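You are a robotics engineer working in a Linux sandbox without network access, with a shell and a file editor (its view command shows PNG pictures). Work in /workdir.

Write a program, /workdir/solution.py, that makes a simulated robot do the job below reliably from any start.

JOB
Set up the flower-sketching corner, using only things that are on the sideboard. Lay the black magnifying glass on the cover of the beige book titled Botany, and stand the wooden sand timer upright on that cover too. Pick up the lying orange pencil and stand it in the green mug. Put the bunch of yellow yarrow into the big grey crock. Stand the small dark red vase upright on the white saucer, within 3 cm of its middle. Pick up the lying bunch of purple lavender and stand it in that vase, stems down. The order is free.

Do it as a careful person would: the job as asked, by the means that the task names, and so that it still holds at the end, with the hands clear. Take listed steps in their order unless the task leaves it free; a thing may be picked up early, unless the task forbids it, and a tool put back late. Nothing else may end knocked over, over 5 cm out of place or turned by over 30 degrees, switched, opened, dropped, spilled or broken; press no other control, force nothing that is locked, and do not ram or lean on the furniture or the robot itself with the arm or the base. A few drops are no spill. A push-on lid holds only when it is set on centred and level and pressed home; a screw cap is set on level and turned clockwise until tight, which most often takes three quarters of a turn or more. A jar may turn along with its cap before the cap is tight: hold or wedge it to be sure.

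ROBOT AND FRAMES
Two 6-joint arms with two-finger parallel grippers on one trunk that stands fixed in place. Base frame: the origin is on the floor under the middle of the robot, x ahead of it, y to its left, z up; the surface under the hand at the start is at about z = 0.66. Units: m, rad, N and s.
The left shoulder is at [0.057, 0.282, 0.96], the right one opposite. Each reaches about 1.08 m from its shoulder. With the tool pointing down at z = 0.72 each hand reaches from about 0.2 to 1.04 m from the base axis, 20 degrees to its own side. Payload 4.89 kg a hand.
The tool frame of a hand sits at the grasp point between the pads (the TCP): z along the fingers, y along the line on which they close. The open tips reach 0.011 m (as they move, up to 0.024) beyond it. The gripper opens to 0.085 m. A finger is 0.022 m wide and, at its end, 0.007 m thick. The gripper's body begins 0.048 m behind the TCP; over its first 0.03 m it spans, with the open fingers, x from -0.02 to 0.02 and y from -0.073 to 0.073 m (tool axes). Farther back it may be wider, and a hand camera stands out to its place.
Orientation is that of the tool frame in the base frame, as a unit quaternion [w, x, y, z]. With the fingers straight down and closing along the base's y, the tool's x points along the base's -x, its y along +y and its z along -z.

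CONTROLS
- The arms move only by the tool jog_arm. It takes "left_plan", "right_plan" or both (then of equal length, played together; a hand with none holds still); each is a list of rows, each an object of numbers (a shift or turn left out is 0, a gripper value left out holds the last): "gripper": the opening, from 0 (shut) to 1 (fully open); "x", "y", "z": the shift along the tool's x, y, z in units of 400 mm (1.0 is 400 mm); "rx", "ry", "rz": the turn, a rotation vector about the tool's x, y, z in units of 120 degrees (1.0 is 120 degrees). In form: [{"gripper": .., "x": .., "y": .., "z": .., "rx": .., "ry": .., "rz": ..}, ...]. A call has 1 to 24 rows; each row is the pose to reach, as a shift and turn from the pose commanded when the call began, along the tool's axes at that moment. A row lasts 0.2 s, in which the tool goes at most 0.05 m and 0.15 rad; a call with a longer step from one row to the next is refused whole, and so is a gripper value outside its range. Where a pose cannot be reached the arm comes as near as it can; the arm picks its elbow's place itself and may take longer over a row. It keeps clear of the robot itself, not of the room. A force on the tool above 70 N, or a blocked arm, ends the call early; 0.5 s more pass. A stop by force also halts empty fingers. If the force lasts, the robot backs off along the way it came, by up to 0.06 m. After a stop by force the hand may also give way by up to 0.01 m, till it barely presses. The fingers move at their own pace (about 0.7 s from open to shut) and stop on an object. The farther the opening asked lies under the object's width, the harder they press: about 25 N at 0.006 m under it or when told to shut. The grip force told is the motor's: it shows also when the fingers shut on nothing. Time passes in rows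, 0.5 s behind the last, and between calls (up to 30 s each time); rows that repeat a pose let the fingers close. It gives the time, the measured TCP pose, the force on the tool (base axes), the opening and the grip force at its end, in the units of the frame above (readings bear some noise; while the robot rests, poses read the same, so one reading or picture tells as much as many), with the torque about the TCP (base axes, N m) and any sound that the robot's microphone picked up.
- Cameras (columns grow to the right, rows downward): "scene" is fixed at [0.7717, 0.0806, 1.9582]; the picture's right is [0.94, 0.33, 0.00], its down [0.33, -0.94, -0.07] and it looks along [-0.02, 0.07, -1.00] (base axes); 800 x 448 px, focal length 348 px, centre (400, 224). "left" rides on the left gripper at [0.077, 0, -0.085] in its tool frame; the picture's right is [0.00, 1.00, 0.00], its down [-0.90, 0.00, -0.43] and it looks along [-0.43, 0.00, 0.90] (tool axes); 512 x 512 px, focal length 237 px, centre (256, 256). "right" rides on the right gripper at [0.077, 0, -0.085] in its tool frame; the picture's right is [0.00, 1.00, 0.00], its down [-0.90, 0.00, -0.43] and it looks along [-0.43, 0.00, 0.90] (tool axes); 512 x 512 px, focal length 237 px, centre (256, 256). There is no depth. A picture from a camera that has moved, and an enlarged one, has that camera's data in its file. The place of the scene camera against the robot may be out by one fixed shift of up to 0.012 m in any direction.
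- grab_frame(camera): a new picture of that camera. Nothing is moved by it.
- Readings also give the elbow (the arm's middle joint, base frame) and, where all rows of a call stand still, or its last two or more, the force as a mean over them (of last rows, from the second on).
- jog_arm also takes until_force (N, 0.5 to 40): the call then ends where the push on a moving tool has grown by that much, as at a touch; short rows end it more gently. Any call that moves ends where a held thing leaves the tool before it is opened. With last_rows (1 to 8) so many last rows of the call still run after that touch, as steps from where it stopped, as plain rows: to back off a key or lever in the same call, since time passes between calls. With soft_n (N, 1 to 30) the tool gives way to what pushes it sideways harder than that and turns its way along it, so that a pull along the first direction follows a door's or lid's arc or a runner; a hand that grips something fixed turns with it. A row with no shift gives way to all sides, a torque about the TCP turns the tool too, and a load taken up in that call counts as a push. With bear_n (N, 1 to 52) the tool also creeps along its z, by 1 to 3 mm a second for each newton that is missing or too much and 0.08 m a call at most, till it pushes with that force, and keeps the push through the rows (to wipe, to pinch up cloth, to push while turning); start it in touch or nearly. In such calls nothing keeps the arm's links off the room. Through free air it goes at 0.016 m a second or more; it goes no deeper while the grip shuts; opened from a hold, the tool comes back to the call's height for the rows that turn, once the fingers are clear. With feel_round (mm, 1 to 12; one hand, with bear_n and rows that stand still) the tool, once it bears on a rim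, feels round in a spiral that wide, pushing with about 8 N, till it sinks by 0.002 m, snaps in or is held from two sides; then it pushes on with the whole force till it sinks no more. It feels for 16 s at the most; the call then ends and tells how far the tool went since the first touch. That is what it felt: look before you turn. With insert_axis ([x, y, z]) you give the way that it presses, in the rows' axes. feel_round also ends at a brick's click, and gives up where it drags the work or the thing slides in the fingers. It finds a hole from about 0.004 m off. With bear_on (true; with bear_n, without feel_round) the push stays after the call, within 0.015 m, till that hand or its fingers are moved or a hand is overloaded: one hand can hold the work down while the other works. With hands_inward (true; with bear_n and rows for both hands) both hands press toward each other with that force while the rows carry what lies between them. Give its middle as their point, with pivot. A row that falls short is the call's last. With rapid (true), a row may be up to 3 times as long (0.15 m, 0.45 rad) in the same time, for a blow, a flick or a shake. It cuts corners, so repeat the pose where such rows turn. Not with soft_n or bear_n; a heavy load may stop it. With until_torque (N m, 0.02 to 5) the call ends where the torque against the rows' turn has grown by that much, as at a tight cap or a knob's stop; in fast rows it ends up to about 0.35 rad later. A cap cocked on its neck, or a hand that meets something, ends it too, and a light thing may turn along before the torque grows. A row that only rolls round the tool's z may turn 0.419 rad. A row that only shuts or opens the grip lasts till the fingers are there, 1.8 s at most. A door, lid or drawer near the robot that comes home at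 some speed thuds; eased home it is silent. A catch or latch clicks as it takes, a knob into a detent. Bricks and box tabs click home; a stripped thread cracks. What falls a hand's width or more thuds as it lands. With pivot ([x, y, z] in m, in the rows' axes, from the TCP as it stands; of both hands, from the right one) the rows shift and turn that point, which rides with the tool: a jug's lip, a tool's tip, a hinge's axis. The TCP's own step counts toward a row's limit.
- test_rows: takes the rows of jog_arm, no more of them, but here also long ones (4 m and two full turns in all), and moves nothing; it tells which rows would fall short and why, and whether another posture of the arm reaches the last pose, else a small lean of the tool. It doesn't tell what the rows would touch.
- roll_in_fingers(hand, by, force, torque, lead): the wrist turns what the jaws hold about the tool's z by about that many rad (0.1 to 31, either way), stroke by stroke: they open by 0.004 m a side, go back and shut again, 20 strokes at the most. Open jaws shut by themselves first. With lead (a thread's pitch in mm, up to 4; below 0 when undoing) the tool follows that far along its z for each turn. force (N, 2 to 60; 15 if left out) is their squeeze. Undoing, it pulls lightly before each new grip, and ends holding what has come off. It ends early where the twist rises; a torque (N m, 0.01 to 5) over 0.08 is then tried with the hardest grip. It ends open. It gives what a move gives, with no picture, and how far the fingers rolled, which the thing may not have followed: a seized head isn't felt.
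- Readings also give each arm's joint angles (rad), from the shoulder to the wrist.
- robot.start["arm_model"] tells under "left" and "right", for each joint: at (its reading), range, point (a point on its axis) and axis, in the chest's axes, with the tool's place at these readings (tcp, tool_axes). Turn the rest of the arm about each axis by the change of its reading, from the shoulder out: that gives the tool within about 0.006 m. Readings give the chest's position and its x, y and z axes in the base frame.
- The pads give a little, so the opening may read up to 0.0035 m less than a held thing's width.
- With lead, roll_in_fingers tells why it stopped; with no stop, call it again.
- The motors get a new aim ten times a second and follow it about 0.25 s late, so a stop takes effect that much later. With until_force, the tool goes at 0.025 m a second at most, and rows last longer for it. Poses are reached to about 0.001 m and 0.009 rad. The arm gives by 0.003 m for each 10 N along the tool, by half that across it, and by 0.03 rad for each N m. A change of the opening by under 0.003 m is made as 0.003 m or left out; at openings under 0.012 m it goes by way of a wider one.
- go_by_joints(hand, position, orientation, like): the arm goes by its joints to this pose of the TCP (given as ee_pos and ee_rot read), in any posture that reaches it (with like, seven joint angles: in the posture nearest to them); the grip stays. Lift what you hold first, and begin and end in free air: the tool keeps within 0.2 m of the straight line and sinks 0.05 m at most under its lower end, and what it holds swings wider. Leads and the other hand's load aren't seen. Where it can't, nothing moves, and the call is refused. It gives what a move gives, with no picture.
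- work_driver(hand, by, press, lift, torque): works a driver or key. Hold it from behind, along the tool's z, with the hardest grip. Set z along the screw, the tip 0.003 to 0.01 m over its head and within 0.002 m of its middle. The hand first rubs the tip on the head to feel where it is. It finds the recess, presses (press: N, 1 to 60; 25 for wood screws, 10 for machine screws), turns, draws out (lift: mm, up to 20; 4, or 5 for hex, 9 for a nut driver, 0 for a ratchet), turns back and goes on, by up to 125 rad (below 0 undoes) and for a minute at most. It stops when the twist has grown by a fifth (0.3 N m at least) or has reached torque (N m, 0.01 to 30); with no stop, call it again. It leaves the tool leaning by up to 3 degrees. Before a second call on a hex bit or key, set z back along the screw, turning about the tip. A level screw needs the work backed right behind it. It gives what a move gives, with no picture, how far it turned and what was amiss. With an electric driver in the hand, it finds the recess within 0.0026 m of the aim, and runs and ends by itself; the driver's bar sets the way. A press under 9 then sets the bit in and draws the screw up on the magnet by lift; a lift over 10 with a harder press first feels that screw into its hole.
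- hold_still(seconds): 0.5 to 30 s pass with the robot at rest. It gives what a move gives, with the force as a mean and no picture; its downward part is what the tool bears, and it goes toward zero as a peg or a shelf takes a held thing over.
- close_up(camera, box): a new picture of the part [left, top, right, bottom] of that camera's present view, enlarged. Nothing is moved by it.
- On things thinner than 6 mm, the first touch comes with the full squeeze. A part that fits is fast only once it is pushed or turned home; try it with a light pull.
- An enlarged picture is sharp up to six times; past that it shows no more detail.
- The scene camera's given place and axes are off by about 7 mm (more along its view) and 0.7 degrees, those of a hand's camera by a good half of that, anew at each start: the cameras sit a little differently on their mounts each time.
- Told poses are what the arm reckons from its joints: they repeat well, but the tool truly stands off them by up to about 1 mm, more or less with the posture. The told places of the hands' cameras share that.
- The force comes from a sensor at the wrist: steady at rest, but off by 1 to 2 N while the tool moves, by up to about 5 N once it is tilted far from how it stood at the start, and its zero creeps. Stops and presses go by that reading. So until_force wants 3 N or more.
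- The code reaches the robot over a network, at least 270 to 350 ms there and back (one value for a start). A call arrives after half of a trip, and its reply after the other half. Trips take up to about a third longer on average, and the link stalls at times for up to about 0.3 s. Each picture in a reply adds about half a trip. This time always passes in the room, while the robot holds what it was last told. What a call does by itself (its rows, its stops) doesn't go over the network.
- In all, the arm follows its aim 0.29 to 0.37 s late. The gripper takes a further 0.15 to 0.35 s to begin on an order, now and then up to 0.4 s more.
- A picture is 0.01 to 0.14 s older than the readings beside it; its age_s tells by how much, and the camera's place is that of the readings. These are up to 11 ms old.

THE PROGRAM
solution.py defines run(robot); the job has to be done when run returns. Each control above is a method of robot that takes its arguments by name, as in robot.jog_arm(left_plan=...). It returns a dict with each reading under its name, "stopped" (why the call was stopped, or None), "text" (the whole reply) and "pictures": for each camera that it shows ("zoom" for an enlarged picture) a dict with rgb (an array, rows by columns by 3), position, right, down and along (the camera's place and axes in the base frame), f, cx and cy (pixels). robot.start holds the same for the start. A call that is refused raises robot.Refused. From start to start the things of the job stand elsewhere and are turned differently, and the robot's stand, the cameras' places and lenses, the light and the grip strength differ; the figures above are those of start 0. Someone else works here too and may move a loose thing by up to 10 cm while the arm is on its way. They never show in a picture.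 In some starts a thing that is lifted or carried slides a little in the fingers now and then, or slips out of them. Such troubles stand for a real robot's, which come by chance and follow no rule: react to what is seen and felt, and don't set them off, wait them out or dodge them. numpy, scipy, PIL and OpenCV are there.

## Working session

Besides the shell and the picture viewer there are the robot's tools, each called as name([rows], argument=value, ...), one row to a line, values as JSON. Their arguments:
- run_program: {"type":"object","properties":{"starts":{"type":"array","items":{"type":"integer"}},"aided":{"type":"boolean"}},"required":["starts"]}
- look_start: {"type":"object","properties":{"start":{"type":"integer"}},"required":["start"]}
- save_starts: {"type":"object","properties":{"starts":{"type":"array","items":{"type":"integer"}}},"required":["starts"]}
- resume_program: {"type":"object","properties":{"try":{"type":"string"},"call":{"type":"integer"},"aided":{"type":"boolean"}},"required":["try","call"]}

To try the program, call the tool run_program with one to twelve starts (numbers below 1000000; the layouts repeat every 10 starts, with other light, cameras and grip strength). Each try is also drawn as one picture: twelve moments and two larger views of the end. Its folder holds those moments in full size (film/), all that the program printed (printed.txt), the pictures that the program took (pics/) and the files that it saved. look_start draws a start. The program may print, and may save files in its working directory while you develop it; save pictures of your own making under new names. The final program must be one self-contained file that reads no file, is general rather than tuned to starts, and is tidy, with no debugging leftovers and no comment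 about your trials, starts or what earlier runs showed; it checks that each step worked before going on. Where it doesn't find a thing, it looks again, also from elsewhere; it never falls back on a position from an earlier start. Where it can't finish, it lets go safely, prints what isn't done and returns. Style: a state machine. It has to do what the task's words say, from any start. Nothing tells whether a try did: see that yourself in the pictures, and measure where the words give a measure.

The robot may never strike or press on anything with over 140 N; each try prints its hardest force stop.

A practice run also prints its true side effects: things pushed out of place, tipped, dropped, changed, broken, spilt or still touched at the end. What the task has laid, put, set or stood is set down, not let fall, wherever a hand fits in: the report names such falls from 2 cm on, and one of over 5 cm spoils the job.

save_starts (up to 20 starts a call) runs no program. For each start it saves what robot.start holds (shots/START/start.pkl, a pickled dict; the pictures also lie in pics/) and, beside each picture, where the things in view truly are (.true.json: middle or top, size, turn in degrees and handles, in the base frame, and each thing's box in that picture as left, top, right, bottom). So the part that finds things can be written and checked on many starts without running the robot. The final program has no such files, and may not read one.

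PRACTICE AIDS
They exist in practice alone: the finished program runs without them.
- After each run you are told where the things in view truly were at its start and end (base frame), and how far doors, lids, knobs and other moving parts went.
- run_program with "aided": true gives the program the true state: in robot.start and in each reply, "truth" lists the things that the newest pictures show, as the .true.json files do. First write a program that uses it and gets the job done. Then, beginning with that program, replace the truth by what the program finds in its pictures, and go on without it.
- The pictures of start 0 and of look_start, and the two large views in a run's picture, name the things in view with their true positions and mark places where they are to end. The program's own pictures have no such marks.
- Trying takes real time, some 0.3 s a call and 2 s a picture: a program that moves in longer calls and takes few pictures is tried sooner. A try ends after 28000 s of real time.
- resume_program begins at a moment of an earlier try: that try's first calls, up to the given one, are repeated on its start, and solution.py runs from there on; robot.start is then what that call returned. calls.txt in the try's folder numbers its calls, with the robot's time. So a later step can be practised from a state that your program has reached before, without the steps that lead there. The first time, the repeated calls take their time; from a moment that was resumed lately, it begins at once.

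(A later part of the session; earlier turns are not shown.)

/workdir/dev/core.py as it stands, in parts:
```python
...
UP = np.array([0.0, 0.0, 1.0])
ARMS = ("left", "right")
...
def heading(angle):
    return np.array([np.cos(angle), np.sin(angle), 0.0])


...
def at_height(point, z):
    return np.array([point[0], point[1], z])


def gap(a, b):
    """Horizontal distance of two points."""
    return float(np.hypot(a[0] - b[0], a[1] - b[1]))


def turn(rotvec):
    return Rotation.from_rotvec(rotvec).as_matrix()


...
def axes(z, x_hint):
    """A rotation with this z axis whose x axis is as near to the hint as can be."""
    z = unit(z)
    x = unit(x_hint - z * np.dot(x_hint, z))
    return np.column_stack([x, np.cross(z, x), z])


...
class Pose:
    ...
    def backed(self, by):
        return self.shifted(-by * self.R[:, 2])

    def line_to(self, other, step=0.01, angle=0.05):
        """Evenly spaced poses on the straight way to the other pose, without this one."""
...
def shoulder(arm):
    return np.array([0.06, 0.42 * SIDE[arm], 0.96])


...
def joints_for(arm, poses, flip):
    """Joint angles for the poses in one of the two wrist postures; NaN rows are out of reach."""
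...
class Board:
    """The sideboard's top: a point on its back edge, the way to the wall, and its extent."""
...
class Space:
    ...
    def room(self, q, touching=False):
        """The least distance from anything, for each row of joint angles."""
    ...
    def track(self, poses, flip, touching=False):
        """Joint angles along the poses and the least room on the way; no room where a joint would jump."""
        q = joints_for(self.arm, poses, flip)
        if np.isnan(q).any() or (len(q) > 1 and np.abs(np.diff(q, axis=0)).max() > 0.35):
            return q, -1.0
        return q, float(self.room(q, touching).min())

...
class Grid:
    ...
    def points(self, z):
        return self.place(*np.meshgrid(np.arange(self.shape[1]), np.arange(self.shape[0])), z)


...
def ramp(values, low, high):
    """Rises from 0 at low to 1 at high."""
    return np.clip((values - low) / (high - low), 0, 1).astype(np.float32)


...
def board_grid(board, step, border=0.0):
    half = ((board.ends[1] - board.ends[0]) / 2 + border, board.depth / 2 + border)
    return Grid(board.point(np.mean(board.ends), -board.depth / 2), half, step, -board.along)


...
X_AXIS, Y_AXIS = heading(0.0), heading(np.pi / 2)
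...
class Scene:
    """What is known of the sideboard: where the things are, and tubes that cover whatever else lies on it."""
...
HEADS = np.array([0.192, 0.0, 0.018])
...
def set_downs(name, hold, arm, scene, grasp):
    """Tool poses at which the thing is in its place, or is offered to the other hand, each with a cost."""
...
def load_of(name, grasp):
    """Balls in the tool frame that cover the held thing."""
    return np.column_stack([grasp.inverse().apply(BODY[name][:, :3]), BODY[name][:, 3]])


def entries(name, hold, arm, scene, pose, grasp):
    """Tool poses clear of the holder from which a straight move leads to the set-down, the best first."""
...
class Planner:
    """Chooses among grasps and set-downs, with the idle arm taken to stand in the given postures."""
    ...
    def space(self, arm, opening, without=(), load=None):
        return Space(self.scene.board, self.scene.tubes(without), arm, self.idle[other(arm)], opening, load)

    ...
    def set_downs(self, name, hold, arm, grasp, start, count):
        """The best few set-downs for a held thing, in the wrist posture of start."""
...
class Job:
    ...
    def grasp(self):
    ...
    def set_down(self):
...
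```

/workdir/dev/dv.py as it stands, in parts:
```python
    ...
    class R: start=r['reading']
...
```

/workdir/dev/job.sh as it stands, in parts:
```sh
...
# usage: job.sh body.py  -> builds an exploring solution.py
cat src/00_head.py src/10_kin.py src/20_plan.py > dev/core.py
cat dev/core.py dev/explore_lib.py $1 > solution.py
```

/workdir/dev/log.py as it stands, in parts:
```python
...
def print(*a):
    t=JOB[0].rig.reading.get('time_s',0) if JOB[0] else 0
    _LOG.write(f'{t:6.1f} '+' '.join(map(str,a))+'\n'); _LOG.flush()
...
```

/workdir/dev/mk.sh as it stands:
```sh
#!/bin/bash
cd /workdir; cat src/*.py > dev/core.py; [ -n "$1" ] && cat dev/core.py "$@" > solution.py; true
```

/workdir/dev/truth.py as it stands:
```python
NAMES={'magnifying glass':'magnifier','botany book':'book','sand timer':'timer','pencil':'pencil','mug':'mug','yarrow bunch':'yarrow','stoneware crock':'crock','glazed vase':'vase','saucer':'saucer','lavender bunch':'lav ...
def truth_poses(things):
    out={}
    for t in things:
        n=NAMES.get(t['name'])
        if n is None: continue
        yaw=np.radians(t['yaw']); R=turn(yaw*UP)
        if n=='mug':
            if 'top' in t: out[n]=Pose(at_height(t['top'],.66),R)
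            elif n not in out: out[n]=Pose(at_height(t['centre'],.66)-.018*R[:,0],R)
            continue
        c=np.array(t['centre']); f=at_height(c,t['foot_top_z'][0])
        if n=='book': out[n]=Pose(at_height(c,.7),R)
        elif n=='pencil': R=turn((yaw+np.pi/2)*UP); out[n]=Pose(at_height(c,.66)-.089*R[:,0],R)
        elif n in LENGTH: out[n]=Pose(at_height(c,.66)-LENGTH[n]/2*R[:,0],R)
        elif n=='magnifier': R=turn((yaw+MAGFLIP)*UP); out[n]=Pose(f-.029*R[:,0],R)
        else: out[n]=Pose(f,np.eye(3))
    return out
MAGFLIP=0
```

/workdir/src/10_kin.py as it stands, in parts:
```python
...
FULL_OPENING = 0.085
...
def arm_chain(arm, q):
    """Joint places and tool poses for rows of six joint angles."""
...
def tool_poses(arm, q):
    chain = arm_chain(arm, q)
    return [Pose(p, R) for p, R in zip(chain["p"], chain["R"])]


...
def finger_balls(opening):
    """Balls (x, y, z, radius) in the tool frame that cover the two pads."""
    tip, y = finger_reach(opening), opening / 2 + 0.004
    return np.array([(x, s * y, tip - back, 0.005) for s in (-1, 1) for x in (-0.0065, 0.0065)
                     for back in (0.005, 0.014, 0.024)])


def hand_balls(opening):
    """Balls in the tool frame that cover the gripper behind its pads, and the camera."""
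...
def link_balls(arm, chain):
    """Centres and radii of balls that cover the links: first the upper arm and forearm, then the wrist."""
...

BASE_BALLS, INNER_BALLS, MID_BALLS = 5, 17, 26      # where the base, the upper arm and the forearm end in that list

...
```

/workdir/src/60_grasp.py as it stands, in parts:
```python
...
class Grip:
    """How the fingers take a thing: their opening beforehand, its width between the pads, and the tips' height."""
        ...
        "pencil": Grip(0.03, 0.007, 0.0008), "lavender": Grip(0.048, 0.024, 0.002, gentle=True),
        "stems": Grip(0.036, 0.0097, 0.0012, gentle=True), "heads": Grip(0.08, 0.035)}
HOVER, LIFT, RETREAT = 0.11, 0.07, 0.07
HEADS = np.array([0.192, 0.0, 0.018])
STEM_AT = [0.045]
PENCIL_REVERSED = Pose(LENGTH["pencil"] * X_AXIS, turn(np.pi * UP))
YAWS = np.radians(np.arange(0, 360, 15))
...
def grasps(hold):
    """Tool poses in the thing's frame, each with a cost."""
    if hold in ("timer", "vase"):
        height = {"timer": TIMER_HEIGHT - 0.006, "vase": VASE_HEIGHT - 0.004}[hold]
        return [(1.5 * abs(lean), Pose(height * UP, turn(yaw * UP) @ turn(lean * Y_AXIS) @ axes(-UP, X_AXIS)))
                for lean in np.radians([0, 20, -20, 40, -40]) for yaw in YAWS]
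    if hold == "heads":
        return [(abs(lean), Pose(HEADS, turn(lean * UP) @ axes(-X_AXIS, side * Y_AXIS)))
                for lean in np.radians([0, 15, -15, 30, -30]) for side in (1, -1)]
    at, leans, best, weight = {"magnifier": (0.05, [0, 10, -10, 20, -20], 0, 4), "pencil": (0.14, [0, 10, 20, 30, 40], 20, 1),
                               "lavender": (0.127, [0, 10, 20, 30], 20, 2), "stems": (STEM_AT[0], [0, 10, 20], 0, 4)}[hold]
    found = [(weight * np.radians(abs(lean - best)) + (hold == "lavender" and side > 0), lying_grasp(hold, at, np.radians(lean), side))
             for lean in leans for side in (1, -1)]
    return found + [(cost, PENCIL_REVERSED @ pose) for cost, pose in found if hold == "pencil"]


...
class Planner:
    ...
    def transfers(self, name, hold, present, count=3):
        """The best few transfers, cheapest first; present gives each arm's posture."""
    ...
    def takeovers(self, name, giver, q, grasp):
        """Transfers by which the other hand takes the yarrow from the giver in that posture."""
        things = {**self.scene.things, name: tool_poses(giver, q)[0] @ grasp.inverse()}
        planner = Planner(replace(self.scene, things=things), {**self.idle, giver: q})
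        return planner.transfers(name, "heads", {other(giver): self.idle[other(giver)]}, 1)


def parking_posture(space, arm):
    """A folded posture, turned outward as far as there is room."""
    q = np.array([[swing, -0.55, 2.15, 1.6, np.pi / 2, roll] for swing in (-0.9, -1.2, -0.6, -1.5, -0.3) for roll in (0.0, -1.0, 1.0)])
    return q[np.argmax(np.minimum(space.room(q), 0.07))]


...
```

View /workdir/dev/o.png

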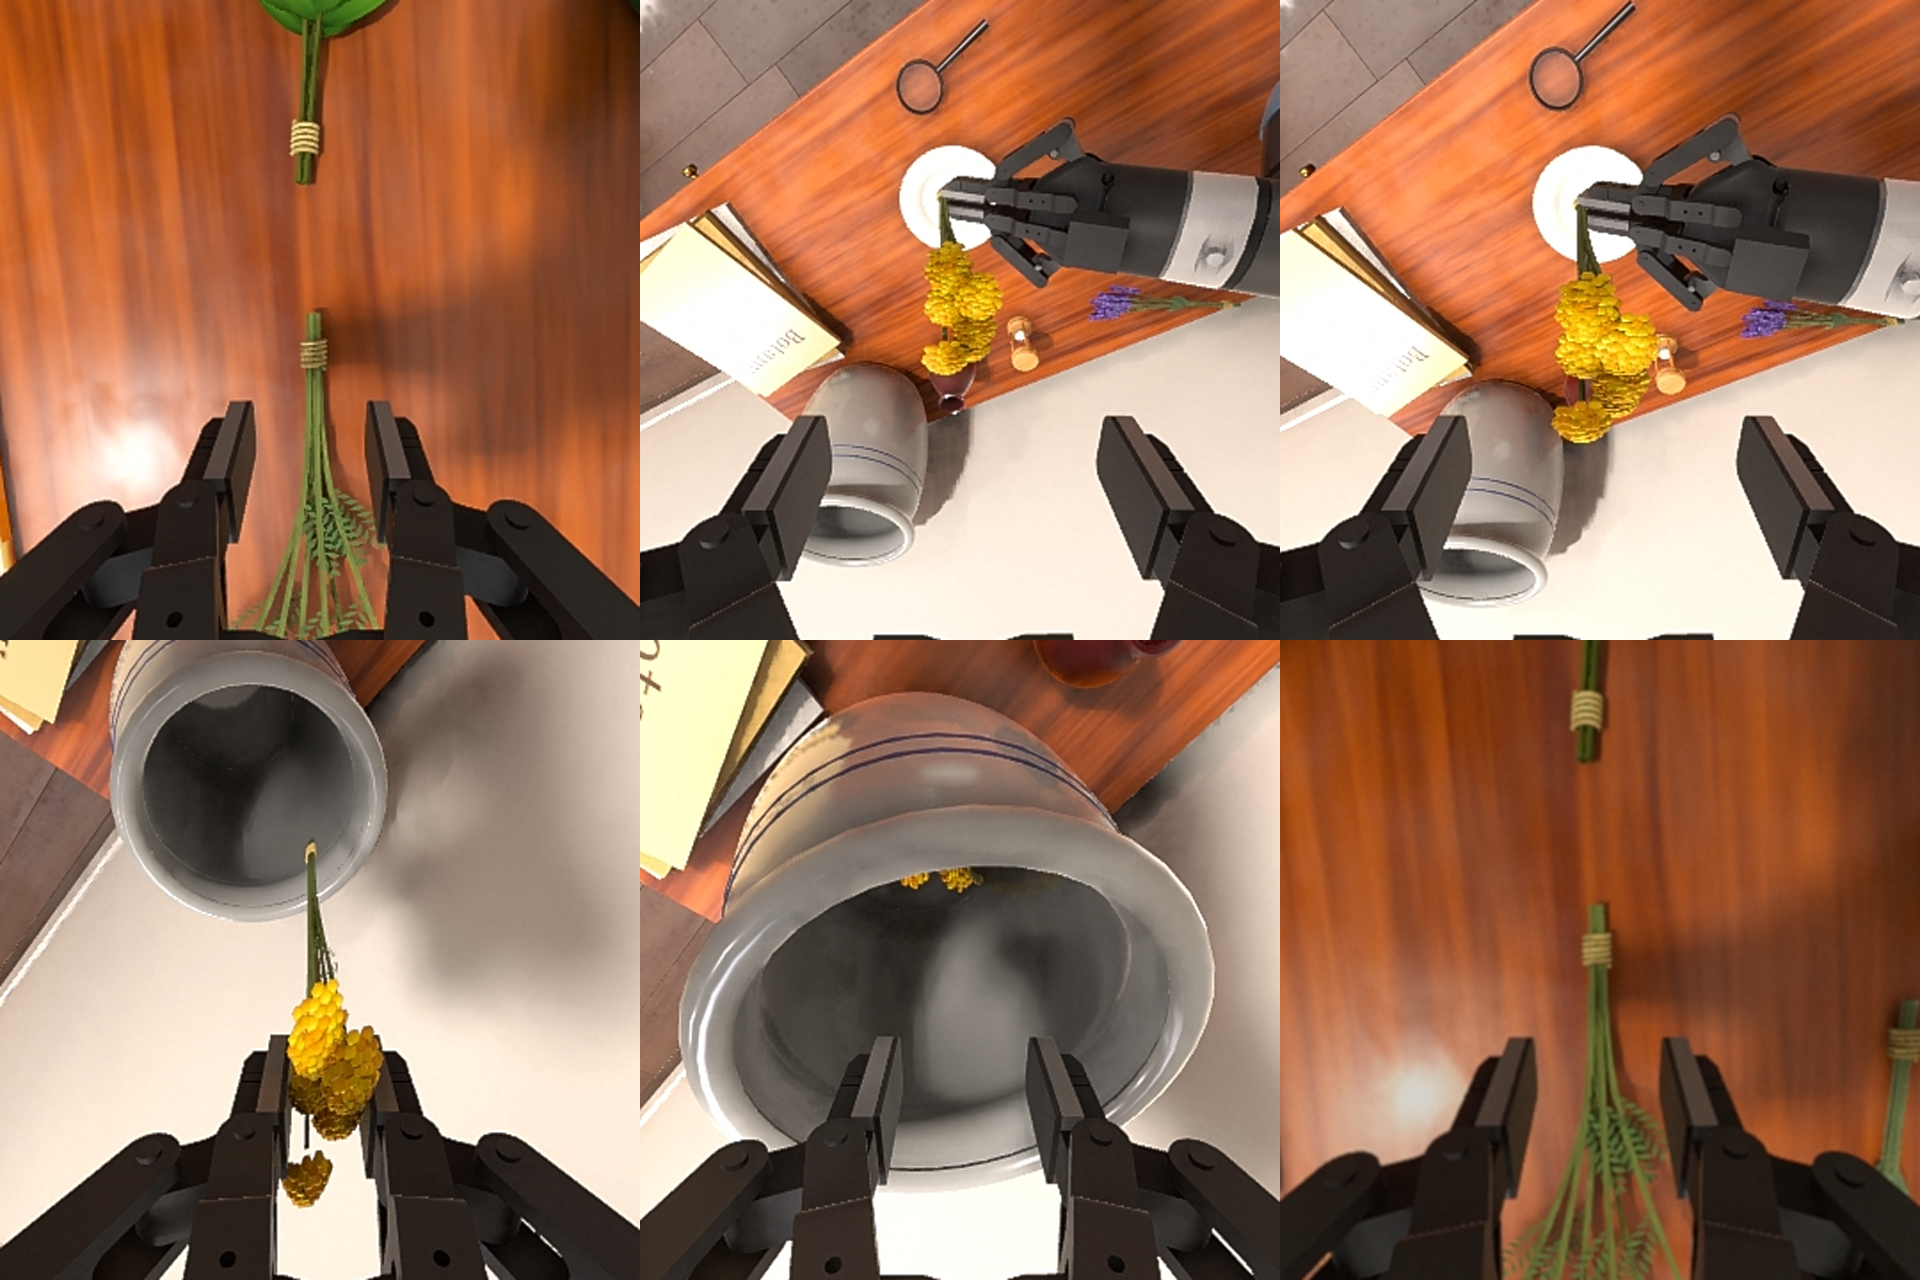

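```bash
cd /workdir && cat > /tmp/a.py <<'E'
exec(open('/workdir/dev/dv.py').read())
for k in range(20):
    S=pickle.load(open(f'shots/{k}/start.pkl','rb')); T={t['name']+('/top' if 'top' in t else ''):t for c in ('scene','left','right') for t in json.load(open(f'shots/{k}/pics/000_{c}.true.json'))['things']}
    P=truth_poses(T.values()); c=S['pictures']['scene']
    print(k,np.round(c['position'],2),np.round(c['along'],2),round(c['f']),{n:(round(p.p[0],2),round(p.p[1],2)) for n,p in P.items() if n in('crock','mug','book','saucer')} if k<10 else '', round(gap(P['crock'].p,shoulder('right')),3))
E
python /tmp/a.py | sed 's/np.float64//g'
```

```text
0 [0.77 0.08 1.96] [-0.02  0.07 -1.  ] 348 {'book': ((0.77), (-0.24)), 'crock': ((0.97), (-0.07)), 'saucer': ((0.49), (-0.09))} 0.975
1 [ 0.63 -0.22  1.86] [ 0.    0.24 -0.97] 500 {'book': ((0.77), (-0.31)), 'crock': ((0.9), (-0.11)), 'saucer': ((0.5), (-0.13))} 0.896
2 [ 0.75 -0.11  1.87] [-0.12  0.1  -0.99] 406 {'book': ((0.81), (-0.27)), 'mug': ((0.6), (0.36)), 'crock': ((0.99), (-0.08)), 'saucer': ((0.55), (-0.01))} 0.99
3 [ 0.61 -0.16  1.86] [ 0.04  0.19 -0.98] 564 {'book': ((0.81), (-0.34)), 'mug': ((0.45), (0.36)), 'crock': ((0.94), (-0.15)), 'saucer': ((0.5), (-0.16))} 0.919
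4 [ 0.42 -0.03  2.22] [ 0.04  0.05 -1.  ] 615 {'book': ((0.74), (-0.27)), 'mug': ((0.48), (0.41)), 'crock': ((0.87), (-0.08)), 'saucer': ((0.54), (0.0))} 0.877
5 [ 0.46 -0.25  1.92] [ 0.18  0.19 -0.96] 410 {'book': ((0.48), (-0.42)), 'crock': ((0.71), (-0.37)), 'saucer': ((0.57), (-0.06))} 0.65
6 [ 0.6  -0.19  1.89] [-0.01  0.2  -0.98] 615 {'book': ((0.74), (-0.27)), 'mug': ((0.36), (0.44)), 'crock': ((0.87), (-0.08)), 'saucer': ((0.52), (-0.05))} 0.877
7 [ 0.74 -0.06  1.93] [-0.22  0.05 -0.97] 300 {'book': ((0.81), (-0.34)), 'mug': ((0.43), (0.42)), 'crock': ((0.94), (-0.15)), 'saucer': ((0.45), (-0.11))} 0.919
8 [0.39 0.06 1.92] [ 0.17  0.1  -0.98] 615 {'book': ((0.81), (-0.27)), 'mug': ((0.44), (0.47)), 'crock': ((0.94), (-0.08)), 'saucer': ((0.56), (-0.02))} 0.943
9 [0.42 0.   1.95] [ 0.02  0.04 -1.  ] 571 {'book': ((0.77), (-0.31)), 'mug': ((0.39), (0.44)), 'crock': ((0.9), (-0.11)), 'saucer': ((0.55), (-0.07))} 0.896
10 [0.42 0.06 1.99] [ 0.1   0.11 -0.99] 600  0.975
11 [ 0.75 -0.04  1.88] [-0.1   0.09 -0.99] 339  0.897
12 [ 0.88 -0.26  1.8 ] [-0.21  0.28 -0.94] 433  0.99
13 [0.3  0.05 2.25] [ 0.22 -0.   -0.98] 591  0.919
14 [0.27 0.04 1.84] [ 0.29  0.01 -0.96] 472  0.877
15 [ 0.67 -0.14  1.91] [-0.    0.11 -0.99] 372  0.65
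16 [0.33 0.11 1.91] [ 0.14 -0.12 -0.98] 449  0.877
17 [0.67 0.07 2.3 ] [-0.02 -0.   -1.  ] 615  0.919
18 [0.2  0.19 1.87] [ 0.31 -0.1  -0.95] 405  0.943
19 [0.41 0.02 1.96] [ 0.08  0.02 -1.  ] 396  0.896
```

```bash
cd /workdir && cat > /tmp/a.py <<'E'
exec(open('/workdir/dev/dv.py').read())
import core
k=2
S=pickle.load(open(f'shots/{k}/start.pkl','rb')); T={t['name']+('/top' if 'top' in t else ''):t for c in ('scene','left','right') for t in json.load(open(f'shots/{k}/pics/000_{c}.true.json'))['things']}
P=truth_poses(T.values()); p=T['pencil']; o=np.array(p['centre']); ev=heading(np.radians(p['yaw']))
sc=Scene(Board(at_height(o+.41*ev,.66),ev,.49,(-.755,.755),.66),P,[])
idle={a:np.array([-0.9,-0.55,2.15,1.6,np.pi/2,0]) for a in ARMS}
pl=Planner(sc,idle); arm='right'
for lean in (0,15,25,30,35,40):
  for side in (1,-1):
    g=Pose(HEADS, turn(np.radians(lean) * UP) @ axes(-X_AXIS, side * Y_AXIS))
    opts=set_downs('yarrow','heads',arm,sc,g); load=load_of('yarrow',g)
    opened=pl.space(arm,.035+.016,['yarrow']); loaded=pl.space(arm,.035,['yarrow'],load)
    q=joints_for(arm,[p for _,p in opts],1); ok=np.flatnonzero(~np.isnan(q).any(1))
    out=[]
    for i in ok:
        pose=opts[i][1]; r1=opened.track(pose.line_to(pose.backed(.07),.02),1,True)[1]
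        tr=[loaded.track(pose.line_to(a,.02),1,True) for a in entries('yarrow','heads',arm,sc,pose,g)]
        out.append((round(min(r1,loaded.room(q[i],True)[0]),3),round(q[i,2],2),[(round(r,3),round(qq[-1,2],2)) for qq,r in tr]))
    print(lean,side,len(ok),str(sorted(out,key=lambda o:-min(o[0],max(x[0] for x in o[2])))[:2]).replace('np.float64',''))
E
python /tmp/a.py
```

```text
0 1 0 []
0 -1 0 []
15 1 0 []
15 -1 0 []
25 1 15 [((-0.0), (0.32), [(-1.0, (nan)), (0.013, (0.53)), (0.007, (1.03))]), ((-0.0), (0.46), [(-1.0, (nan)), (0.012, (0.62)), (0.006, (1.08))])]
25 -1 12 [((0.007), (0.32), [(-1.0, (nan)), (0.013, (0.53)), (0.007, (1.03))]), ((0.007), (0.46), [(-1.0, (nan)), (0.012, (0.62)), (0.006, (1.08))])]
30 1 19 [((-0.003), (0.48), [(-1.0, (nan)), (0.01, (0.65)), (0.007, (1.08))]), ((-0.003), (0.6), [(-1.0, (nan)), (0.01, (0.75)), (0.006, (1.14))])]
30 -1 16 [((0.005), (0.48), [(-1.0, (nan)), (0.013, (0.65)), (0.007, (1.08))]), ((0.005), (0.6), [(-1.0, (nan)), (0.012, (0.75)), (0.006, (1.14))])]
35 1 22 [((-0.002), (0.36), [(-1.0, (nan)), (0.005, (0.57)), (0.006, (1.02))]), ((-0.002), (0.59), [(-1.0, (nan)), (0.006, (0.74)), (0.007, (1.12))])]
35 -1 19 [((0.003), (0.36), [(-1.0, (nan)), (0.01, (0.57)), (0.007, (1.02))]), ((0.003), (0.59), [(-1.0, (nan)), (0.011, (0.74)), (0.007, (1.12))])]
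40 1 23 [((-0.001), (0.45), [(-1.0, (nan)), (0.003, (0.64)), (0.004, (1.04))]), ((-0.001), (0.66), [(-1.0, (nan)), (0.004, (0.81)), (0.004, (1.15))])]
40 -1 20 [((0.0), (0.45), [(-1.0, (nan)), (0.007, (0.64)), (0.004, (1.04))]), ((0.0), (0.66), [(-1.0, (nan)), (0.008, (0.81)), (0.004, (1.15))])]
```

```bash
cd /workdir && python - <<'E'
import re
s=open('src/60_grasp.py').read()
s=s.replace('HEADS = np.array([0.192, 0.0, 0.018])\nSTEM_AT = [0.045]\n','HEADS = np.array([0.2, 0.0, 0.018])\n').replace('STEM_AT[0]','0.045')
s=s.replace('"stems": Grip(0.036, 0.0097, 0.0012, gentle=True), "heads": Grip(0.08, 0.035)}','"stems": Grip(0.036, 0.0102, 0.0012, gentle=True), "heads": Grip(0.08, 0.036, gentle=True)}')
s=s.replace('np.radians([0, 15, -15, 30, -30]) for side','np.radians([0, 14, -14, 27, -27, 36, -36]) for side')
open('src/60_grasp.py','w').write(s)
E
bash dev/mk.sh; cat > /tmp/a.py <<'E'
exec(open('/workdir/dev/dv.py').read())
for k in range(10):
  S=pickle.load(open(f'shots/{k}/start.pkl','rb')); T={t['name']+('/top' if 'top' in t else ''):t for c in ('scene','left','right') for t in json.load(open(f'shots/{k}/pics/000_{c}.true.json'))['things']}
  P=truth_poses(T.values()); p=T['pencil']; o=np.array(p['centre']); ev=heading(np.radians(p['yaw']))
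  sc=Scene(Board(at_height(o+.41*ev,.66),ev,.49,(-.755,.755),.66),P,[])
  idle={a:np.array([-0.9,-0.55,2.15,1.6,np.pi/2,0]) for a in ARMS}
  if k==5: idle={a:np.array([-1.2,-0.55,2.15,1.6,np.pi/2,0]) for a in ARMS}
  pl=Planner(sc,idle); t0=time.time()
  ts=pl.transfers('yarrow','stems',{'left':idle['left']},1)
  if ts:
    t=ts[0]; u=pl.takeovers('yarrow','left',t.set_down.q_above,t.grasp)[0]
    print(k,round(t.cost,1),t.set_down.pose.p,t.set_down.pose.R[:,2],round(u.cost,1),u.grasp.R[:,2],u.set_down.pose.R[:,2],u.set_down.above.R[:,2],round(time.time()-t0,1))
  else: print(k,'none',time.time()-t0)
E
python /tmp/a.py
```

```text
0 2.3 [ 0.4962 -0.0659  0.8178] [ 0.2549 -0.9513 -0.1736] 3.6 [-0.891  0.454  0.   ] [ 0.4385  0.1175 -0.891 ] [ 0.5958  0.1765 -0.7835] 1.0
1 2.1 [ 0.4962 -0.0659  0.8178] [ 0.2549 -0.9513 -0.1736] 2.4 [-0.9703  0.2419  0.    ] [ 0.2337  0.0626 -0.9703] [ 0.4111  0.1246 -0.903 ] 1.0
2 2.2 [ 0.4962 -0.0659  0.8178] [ 0.2549 -0.9513 -0.1736] 4.0 [-0.891  0.454  0.   ] [ 0.4385  0.1175 -0.891 ] [ 0.5969  0.1736 -0.7833] 1.1
3 2.6 [ 0.496  -0.0652  0.8218] [ 0.2432 -0.9077 -0.342 ] 2.7 [-0.9703  0.2419  0.    ] [ 0.2419  0.     -0.9703] [ 0.4223  0.0534 -0.9049] 0.8
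4 2.7 [ 0.496  -0.0652  0.8218] [ 0.2432 -0.9077 -0.342 ] 2.2 [-0.9703  0.2419  0.    ] [ 0.2419  0.     -0.9703] [ 0.4161  0.0715 -0.9065] 0.9
5 2.0 [0.4265 0.0913 0.814 ] [-0.5   -0.866 -0.   ] 2.0 [-1.  0.  0.] [ 0.  0. -1.] [ 0.  0. -1.] 0.8
6 2.7 [ 0.496  -0.0652  0.8218] [ 0.2432 -0.9077 -0.342 ] 2.2 [-0.9703  0.2419  0.    ] [ 0.2419  0.     -0.9703] [ 0.4161  0.0715 -0.9065] 0.9
7 2.6 [ 0.496  -0.0652  0.8218] [ 0.2432 -0.9077 -0.342 ] 2.7 [-0.9703  0.2419  0.    ] [ 0.2419  0.     -0.9703] [ 0.4223  0.0534 -0.9049] 0.8
8 2.6 [ 0.4162 -0.0659  0.8178] [ 0.2549 -0.9513 -0.1736] 3.2 [-0.9703  0.2419  0.    ] [ 0.2419  0.145  -0.9594] [ 0.4132  0.2151 -0.8849] 1.3
9 2.6 [ 0.496  -0.0652  0.8218] [ 0.2432 -0.9077 -0.342 ] 2.4 [-0.9703  0.2419  0.    ] [ 0.2337  0.0626 -0.9703] [ 0.4111  0.1246 -0.903 ] 0.9
```

```bash
cd /workdir && python - <<'E'
s=open('src/10_kin.py').read()
s=s.replace('''BASE_BALLS, INNER_BALLS''','''def arm_balls(arm, q, opening=FULL_OPENING):
    """Centres and radii of balls that cover a whole arm in one posture."""
    chain = arm_chain(arm, q)
    centres, radii = link_balls(arm, chain)
    hand = np.vstack([finger_balls(opening) + [0, 0, 0, 0.004], hand_balls(opening)])
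    return np.vstack([centres[0], hand[:, :3] @ chain["R"][0].T + chain["p"][0]]), np.concatenate([radii, hand[:, 3]])


def blocked(eyes, targets, centres, radii):
    """For each line of sight, whether one of the balls lies on it."""
    eyes, targets = np.broadcast_arrays(np.atleast_2d(eyes), np.atleast_2d(targets))
    line, offset = (targets - eyes)[:, None], centres - eyes[:, None]
    part = np.clip((offset * line).sum(axis=2) / (line ** 2).sum(axis=2), 0, 1)
    return (np.linalg.norm(offset - part[..., None] * line, axis=2) < radii).any(axis=1)


BASE_BALLS, INNER_BALLS''')
open('src/10_kin.py','w').write(s)

s=open('src/60_grasp.py').read()
a=s.index('def parking_posture'); b=s.index('SIGHT =')
s=s[:a]+'''def parking_posture(space, arm, eye):
    """A raised and folded posture that has room and hides little of the top from a camera at eye."""
    q = np.array([[swing, lean, bend, lean + bend, np.pi / 2, roll] for swing in (-0.6, -0.9, -1.2, -1.5)
                  for lean, bend in ((-0.55, 2.0), (-0.5, 1.6), (-0.4, 1.3)) for roll in (0.0, -1.0, 1.0)])
    top = board_grid(space.board, 0.04).points(space.board.z + 0.05).reshape(-1, 3)
    hidden = np.array([blocked(eye, top, *arm_balls(arm, row)).mean() for row in q])
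    return q[np.argmin(hidden + 5 * ramp(space.room(q), 0.07, 0.0) + 0.01 * np.abs(q - [-0.9, -0.5, 1.6, 1.1, 1.6, 0]).sum(axis=1))]


'''+s[b:]
open('src/60_grasp.py','w').write(s)
E
bash dev/mk.sh; cat > /tmp/a.py <<'E'
exec(open('/workdir/dev/dv.py').read())
for k in range(20):
  S=pickle.load(open(f'shots/{k}/start.pkl','rb')); T={t['name']+('/top' if 'top' in t else ''):t for c in ('scene','left','right') for t in json.load(open(f'shots/{k}/pics/000_{c}.true.json'))['things']}
  P=truth_poses(T.values()); p=T['pencil']; o=np.array(p['centre']); ev=heading(np.radians(p['yaw']))
  sc=Scene(Board(at_height(o+.41*ev,.66),ev,.49,(-.755,.755),.66),P,[])
  idle={a:np.delete(S[a+'_joint angles'],2) for a in ARMS}
  pl=Planner(sc,idle); eye=np.array(S['pictures']['scene']['position'])
  out=[]
  for a in ARMS:
    q=parking_posture(pl.space(a,.085),a,eye); pts=np.array([p.p+dz*UP+d for p in P.values() for dz in(0,.1) for d in(.04*ev,-.04*ev)])
    out+=[q[[0,1,2,5]],tool_poses(a,q)[0].p.round(2),pl.space(a,.085).room(q).round(3),blocked(eye,pts,*arm_balls(a,q)).sum()]
  print(k,*out)
E
python /tmp/a.py
```

```text
0 [-1.2 -0.5  1.6  0. ] [0.27 0.6  1.27] [0.071] 0 [-0.9 -0.5  1.6  0. ] [ 0.32 -0.53  1.27] [0.096] 0
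1 [-0.6 -0.5  1.6  0. ] [0.34 0.45 1.27] [0.082] 0 [-0.9 -0.5  1.6  0. ] [ 0.32 -0.53  1.27] [0.096] 0
2 [-0.6 -0.5  1.6  0. ] [0.34 0.45 1.27] [0.086] 0 [-0.9 -0.5  1.6  0. ] [ 0.32 -0.53  1.27] [0.096] 0
3 [-0.6 -0.5  1.6  0. ] [0.34 0.45 1.27] [0.083] 0 [-0.9 -0.5  1.6  0. ] [ 0.32 -0.53  1.27] [0.096] 0
4 [-0.6 -0.4  1.3 -1. ] [0.34 0.45 1.35] [0.071] 0 [-0.9 -0.5  1.6  0. ] [ 0.32 -0.53  1.27] [0.096] 0
5 [-0.9 -0.5  1.6  0. ] [0.32 0.53 1.27] [0.096] 0 [-0.9 -0.5  1.6  0. ] [ 0.32 -0.53  1.27] [0.096] 0
6 [-0.6 -0.5  1.6  0. ] [0.34 0.45 1.27] [0.083] 0 [-0.9 -0.5  1.6  0. ] [ 0.32 -0.53  1.27] [0.096] 0
7 [-0.6 -0.5  1.6  0. ] [0.34 0.45 1.27] [0.083] 0 [-0.9 -0.5  1.6  0. ] [ 0.32 -0.53  1.27] [0.096] 0
8 [-0.9 -0.5  1.6  0. ] [0.32 0.53 1.27] [0.091] 0 [-0.9 -0.5  1.6  0. ] [ 0.32 -0.53  1.27] [0.096] 0
9 [-0.6 -0.4  1.3  0. ] [0.34 0.45 1.35] [0.086] 0 [-0.9 -0.5  1.6  0. ] [ 0.32 -0.53  1.27] [0.096] 0
10 [-0.9 -0.4  1.3  0. ] [0.32 0.53 1.35] [0.094] 0 [-0.9 -0.5  1.6  0. ] [ 0.32 -0.53  1.27] [0.096] 0
11 [-0.6 -0.5  1.6  0. ] [0.34 0.45 1.27] [0.082] 0 [-0.9 -0.5  1.6  0. ] [ 0.32 -0.53  1.27] [0.096] 0
12 [-0.9 -0.5  1.6  0. ] [0.32 0.53 1.27] [0.091] 0 [-0.9 -0.5  1.6  0. ] [ 0.32 -0.53  1.27] [0.096] 0
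13 [-0.6 -0.5  1.6  0. ] [0.34 0.45 1.27] [0.083] 0 [-0.9 -0.5  1.6  0. ] [ 0.32 -0.53  1.27] [0.096] 0
14 [-0.6 -0.5  1.6  0. ] [0.34 0.45 1.27] [0.083] 0 [-0.9 -0.5  1.6  0. ] [ 0.32 -0.53  1.27] [0.096] 0
15 [-0.9 -0.5  1.6  0. ] [0.32 0.53 1.27] [0.096] 0 [-0.9 -0.5  1.6  0. ] [ 0.32 -0.53  1.27] [0.096] 0
16 [-0.6 -0.4  1.3  0. ] [0.34 0.45 1.35] [0.087] 0 [-0.9 -0.5  1.6  0. ] [ 0.32 -0.53  1.27] [0.096] 0
17 [-0.6 -0.4  1.3  0. ] [0.34 0.45 1.35] [0.087] 0 [-0.9 -0.5  1.6  0. ] [ 0.32 -0.53  1.27] [0.096] 0
18 [-0.6 -0.4  1.3  0. ] [0.34 0.45 1.35] [0.095] 0 [-0.9 -0.5  1.6  0. ] [ 0.32 -0.53  1.27] [0.096] 0
19 [-0.6 -0.5  1.6  0. ] [0.34 0.45 1.27] [0.082] 0 [-0.9 -0.5  1.6  0. ] [ 0.32 -0.53  1.27] [0.096] 0
```

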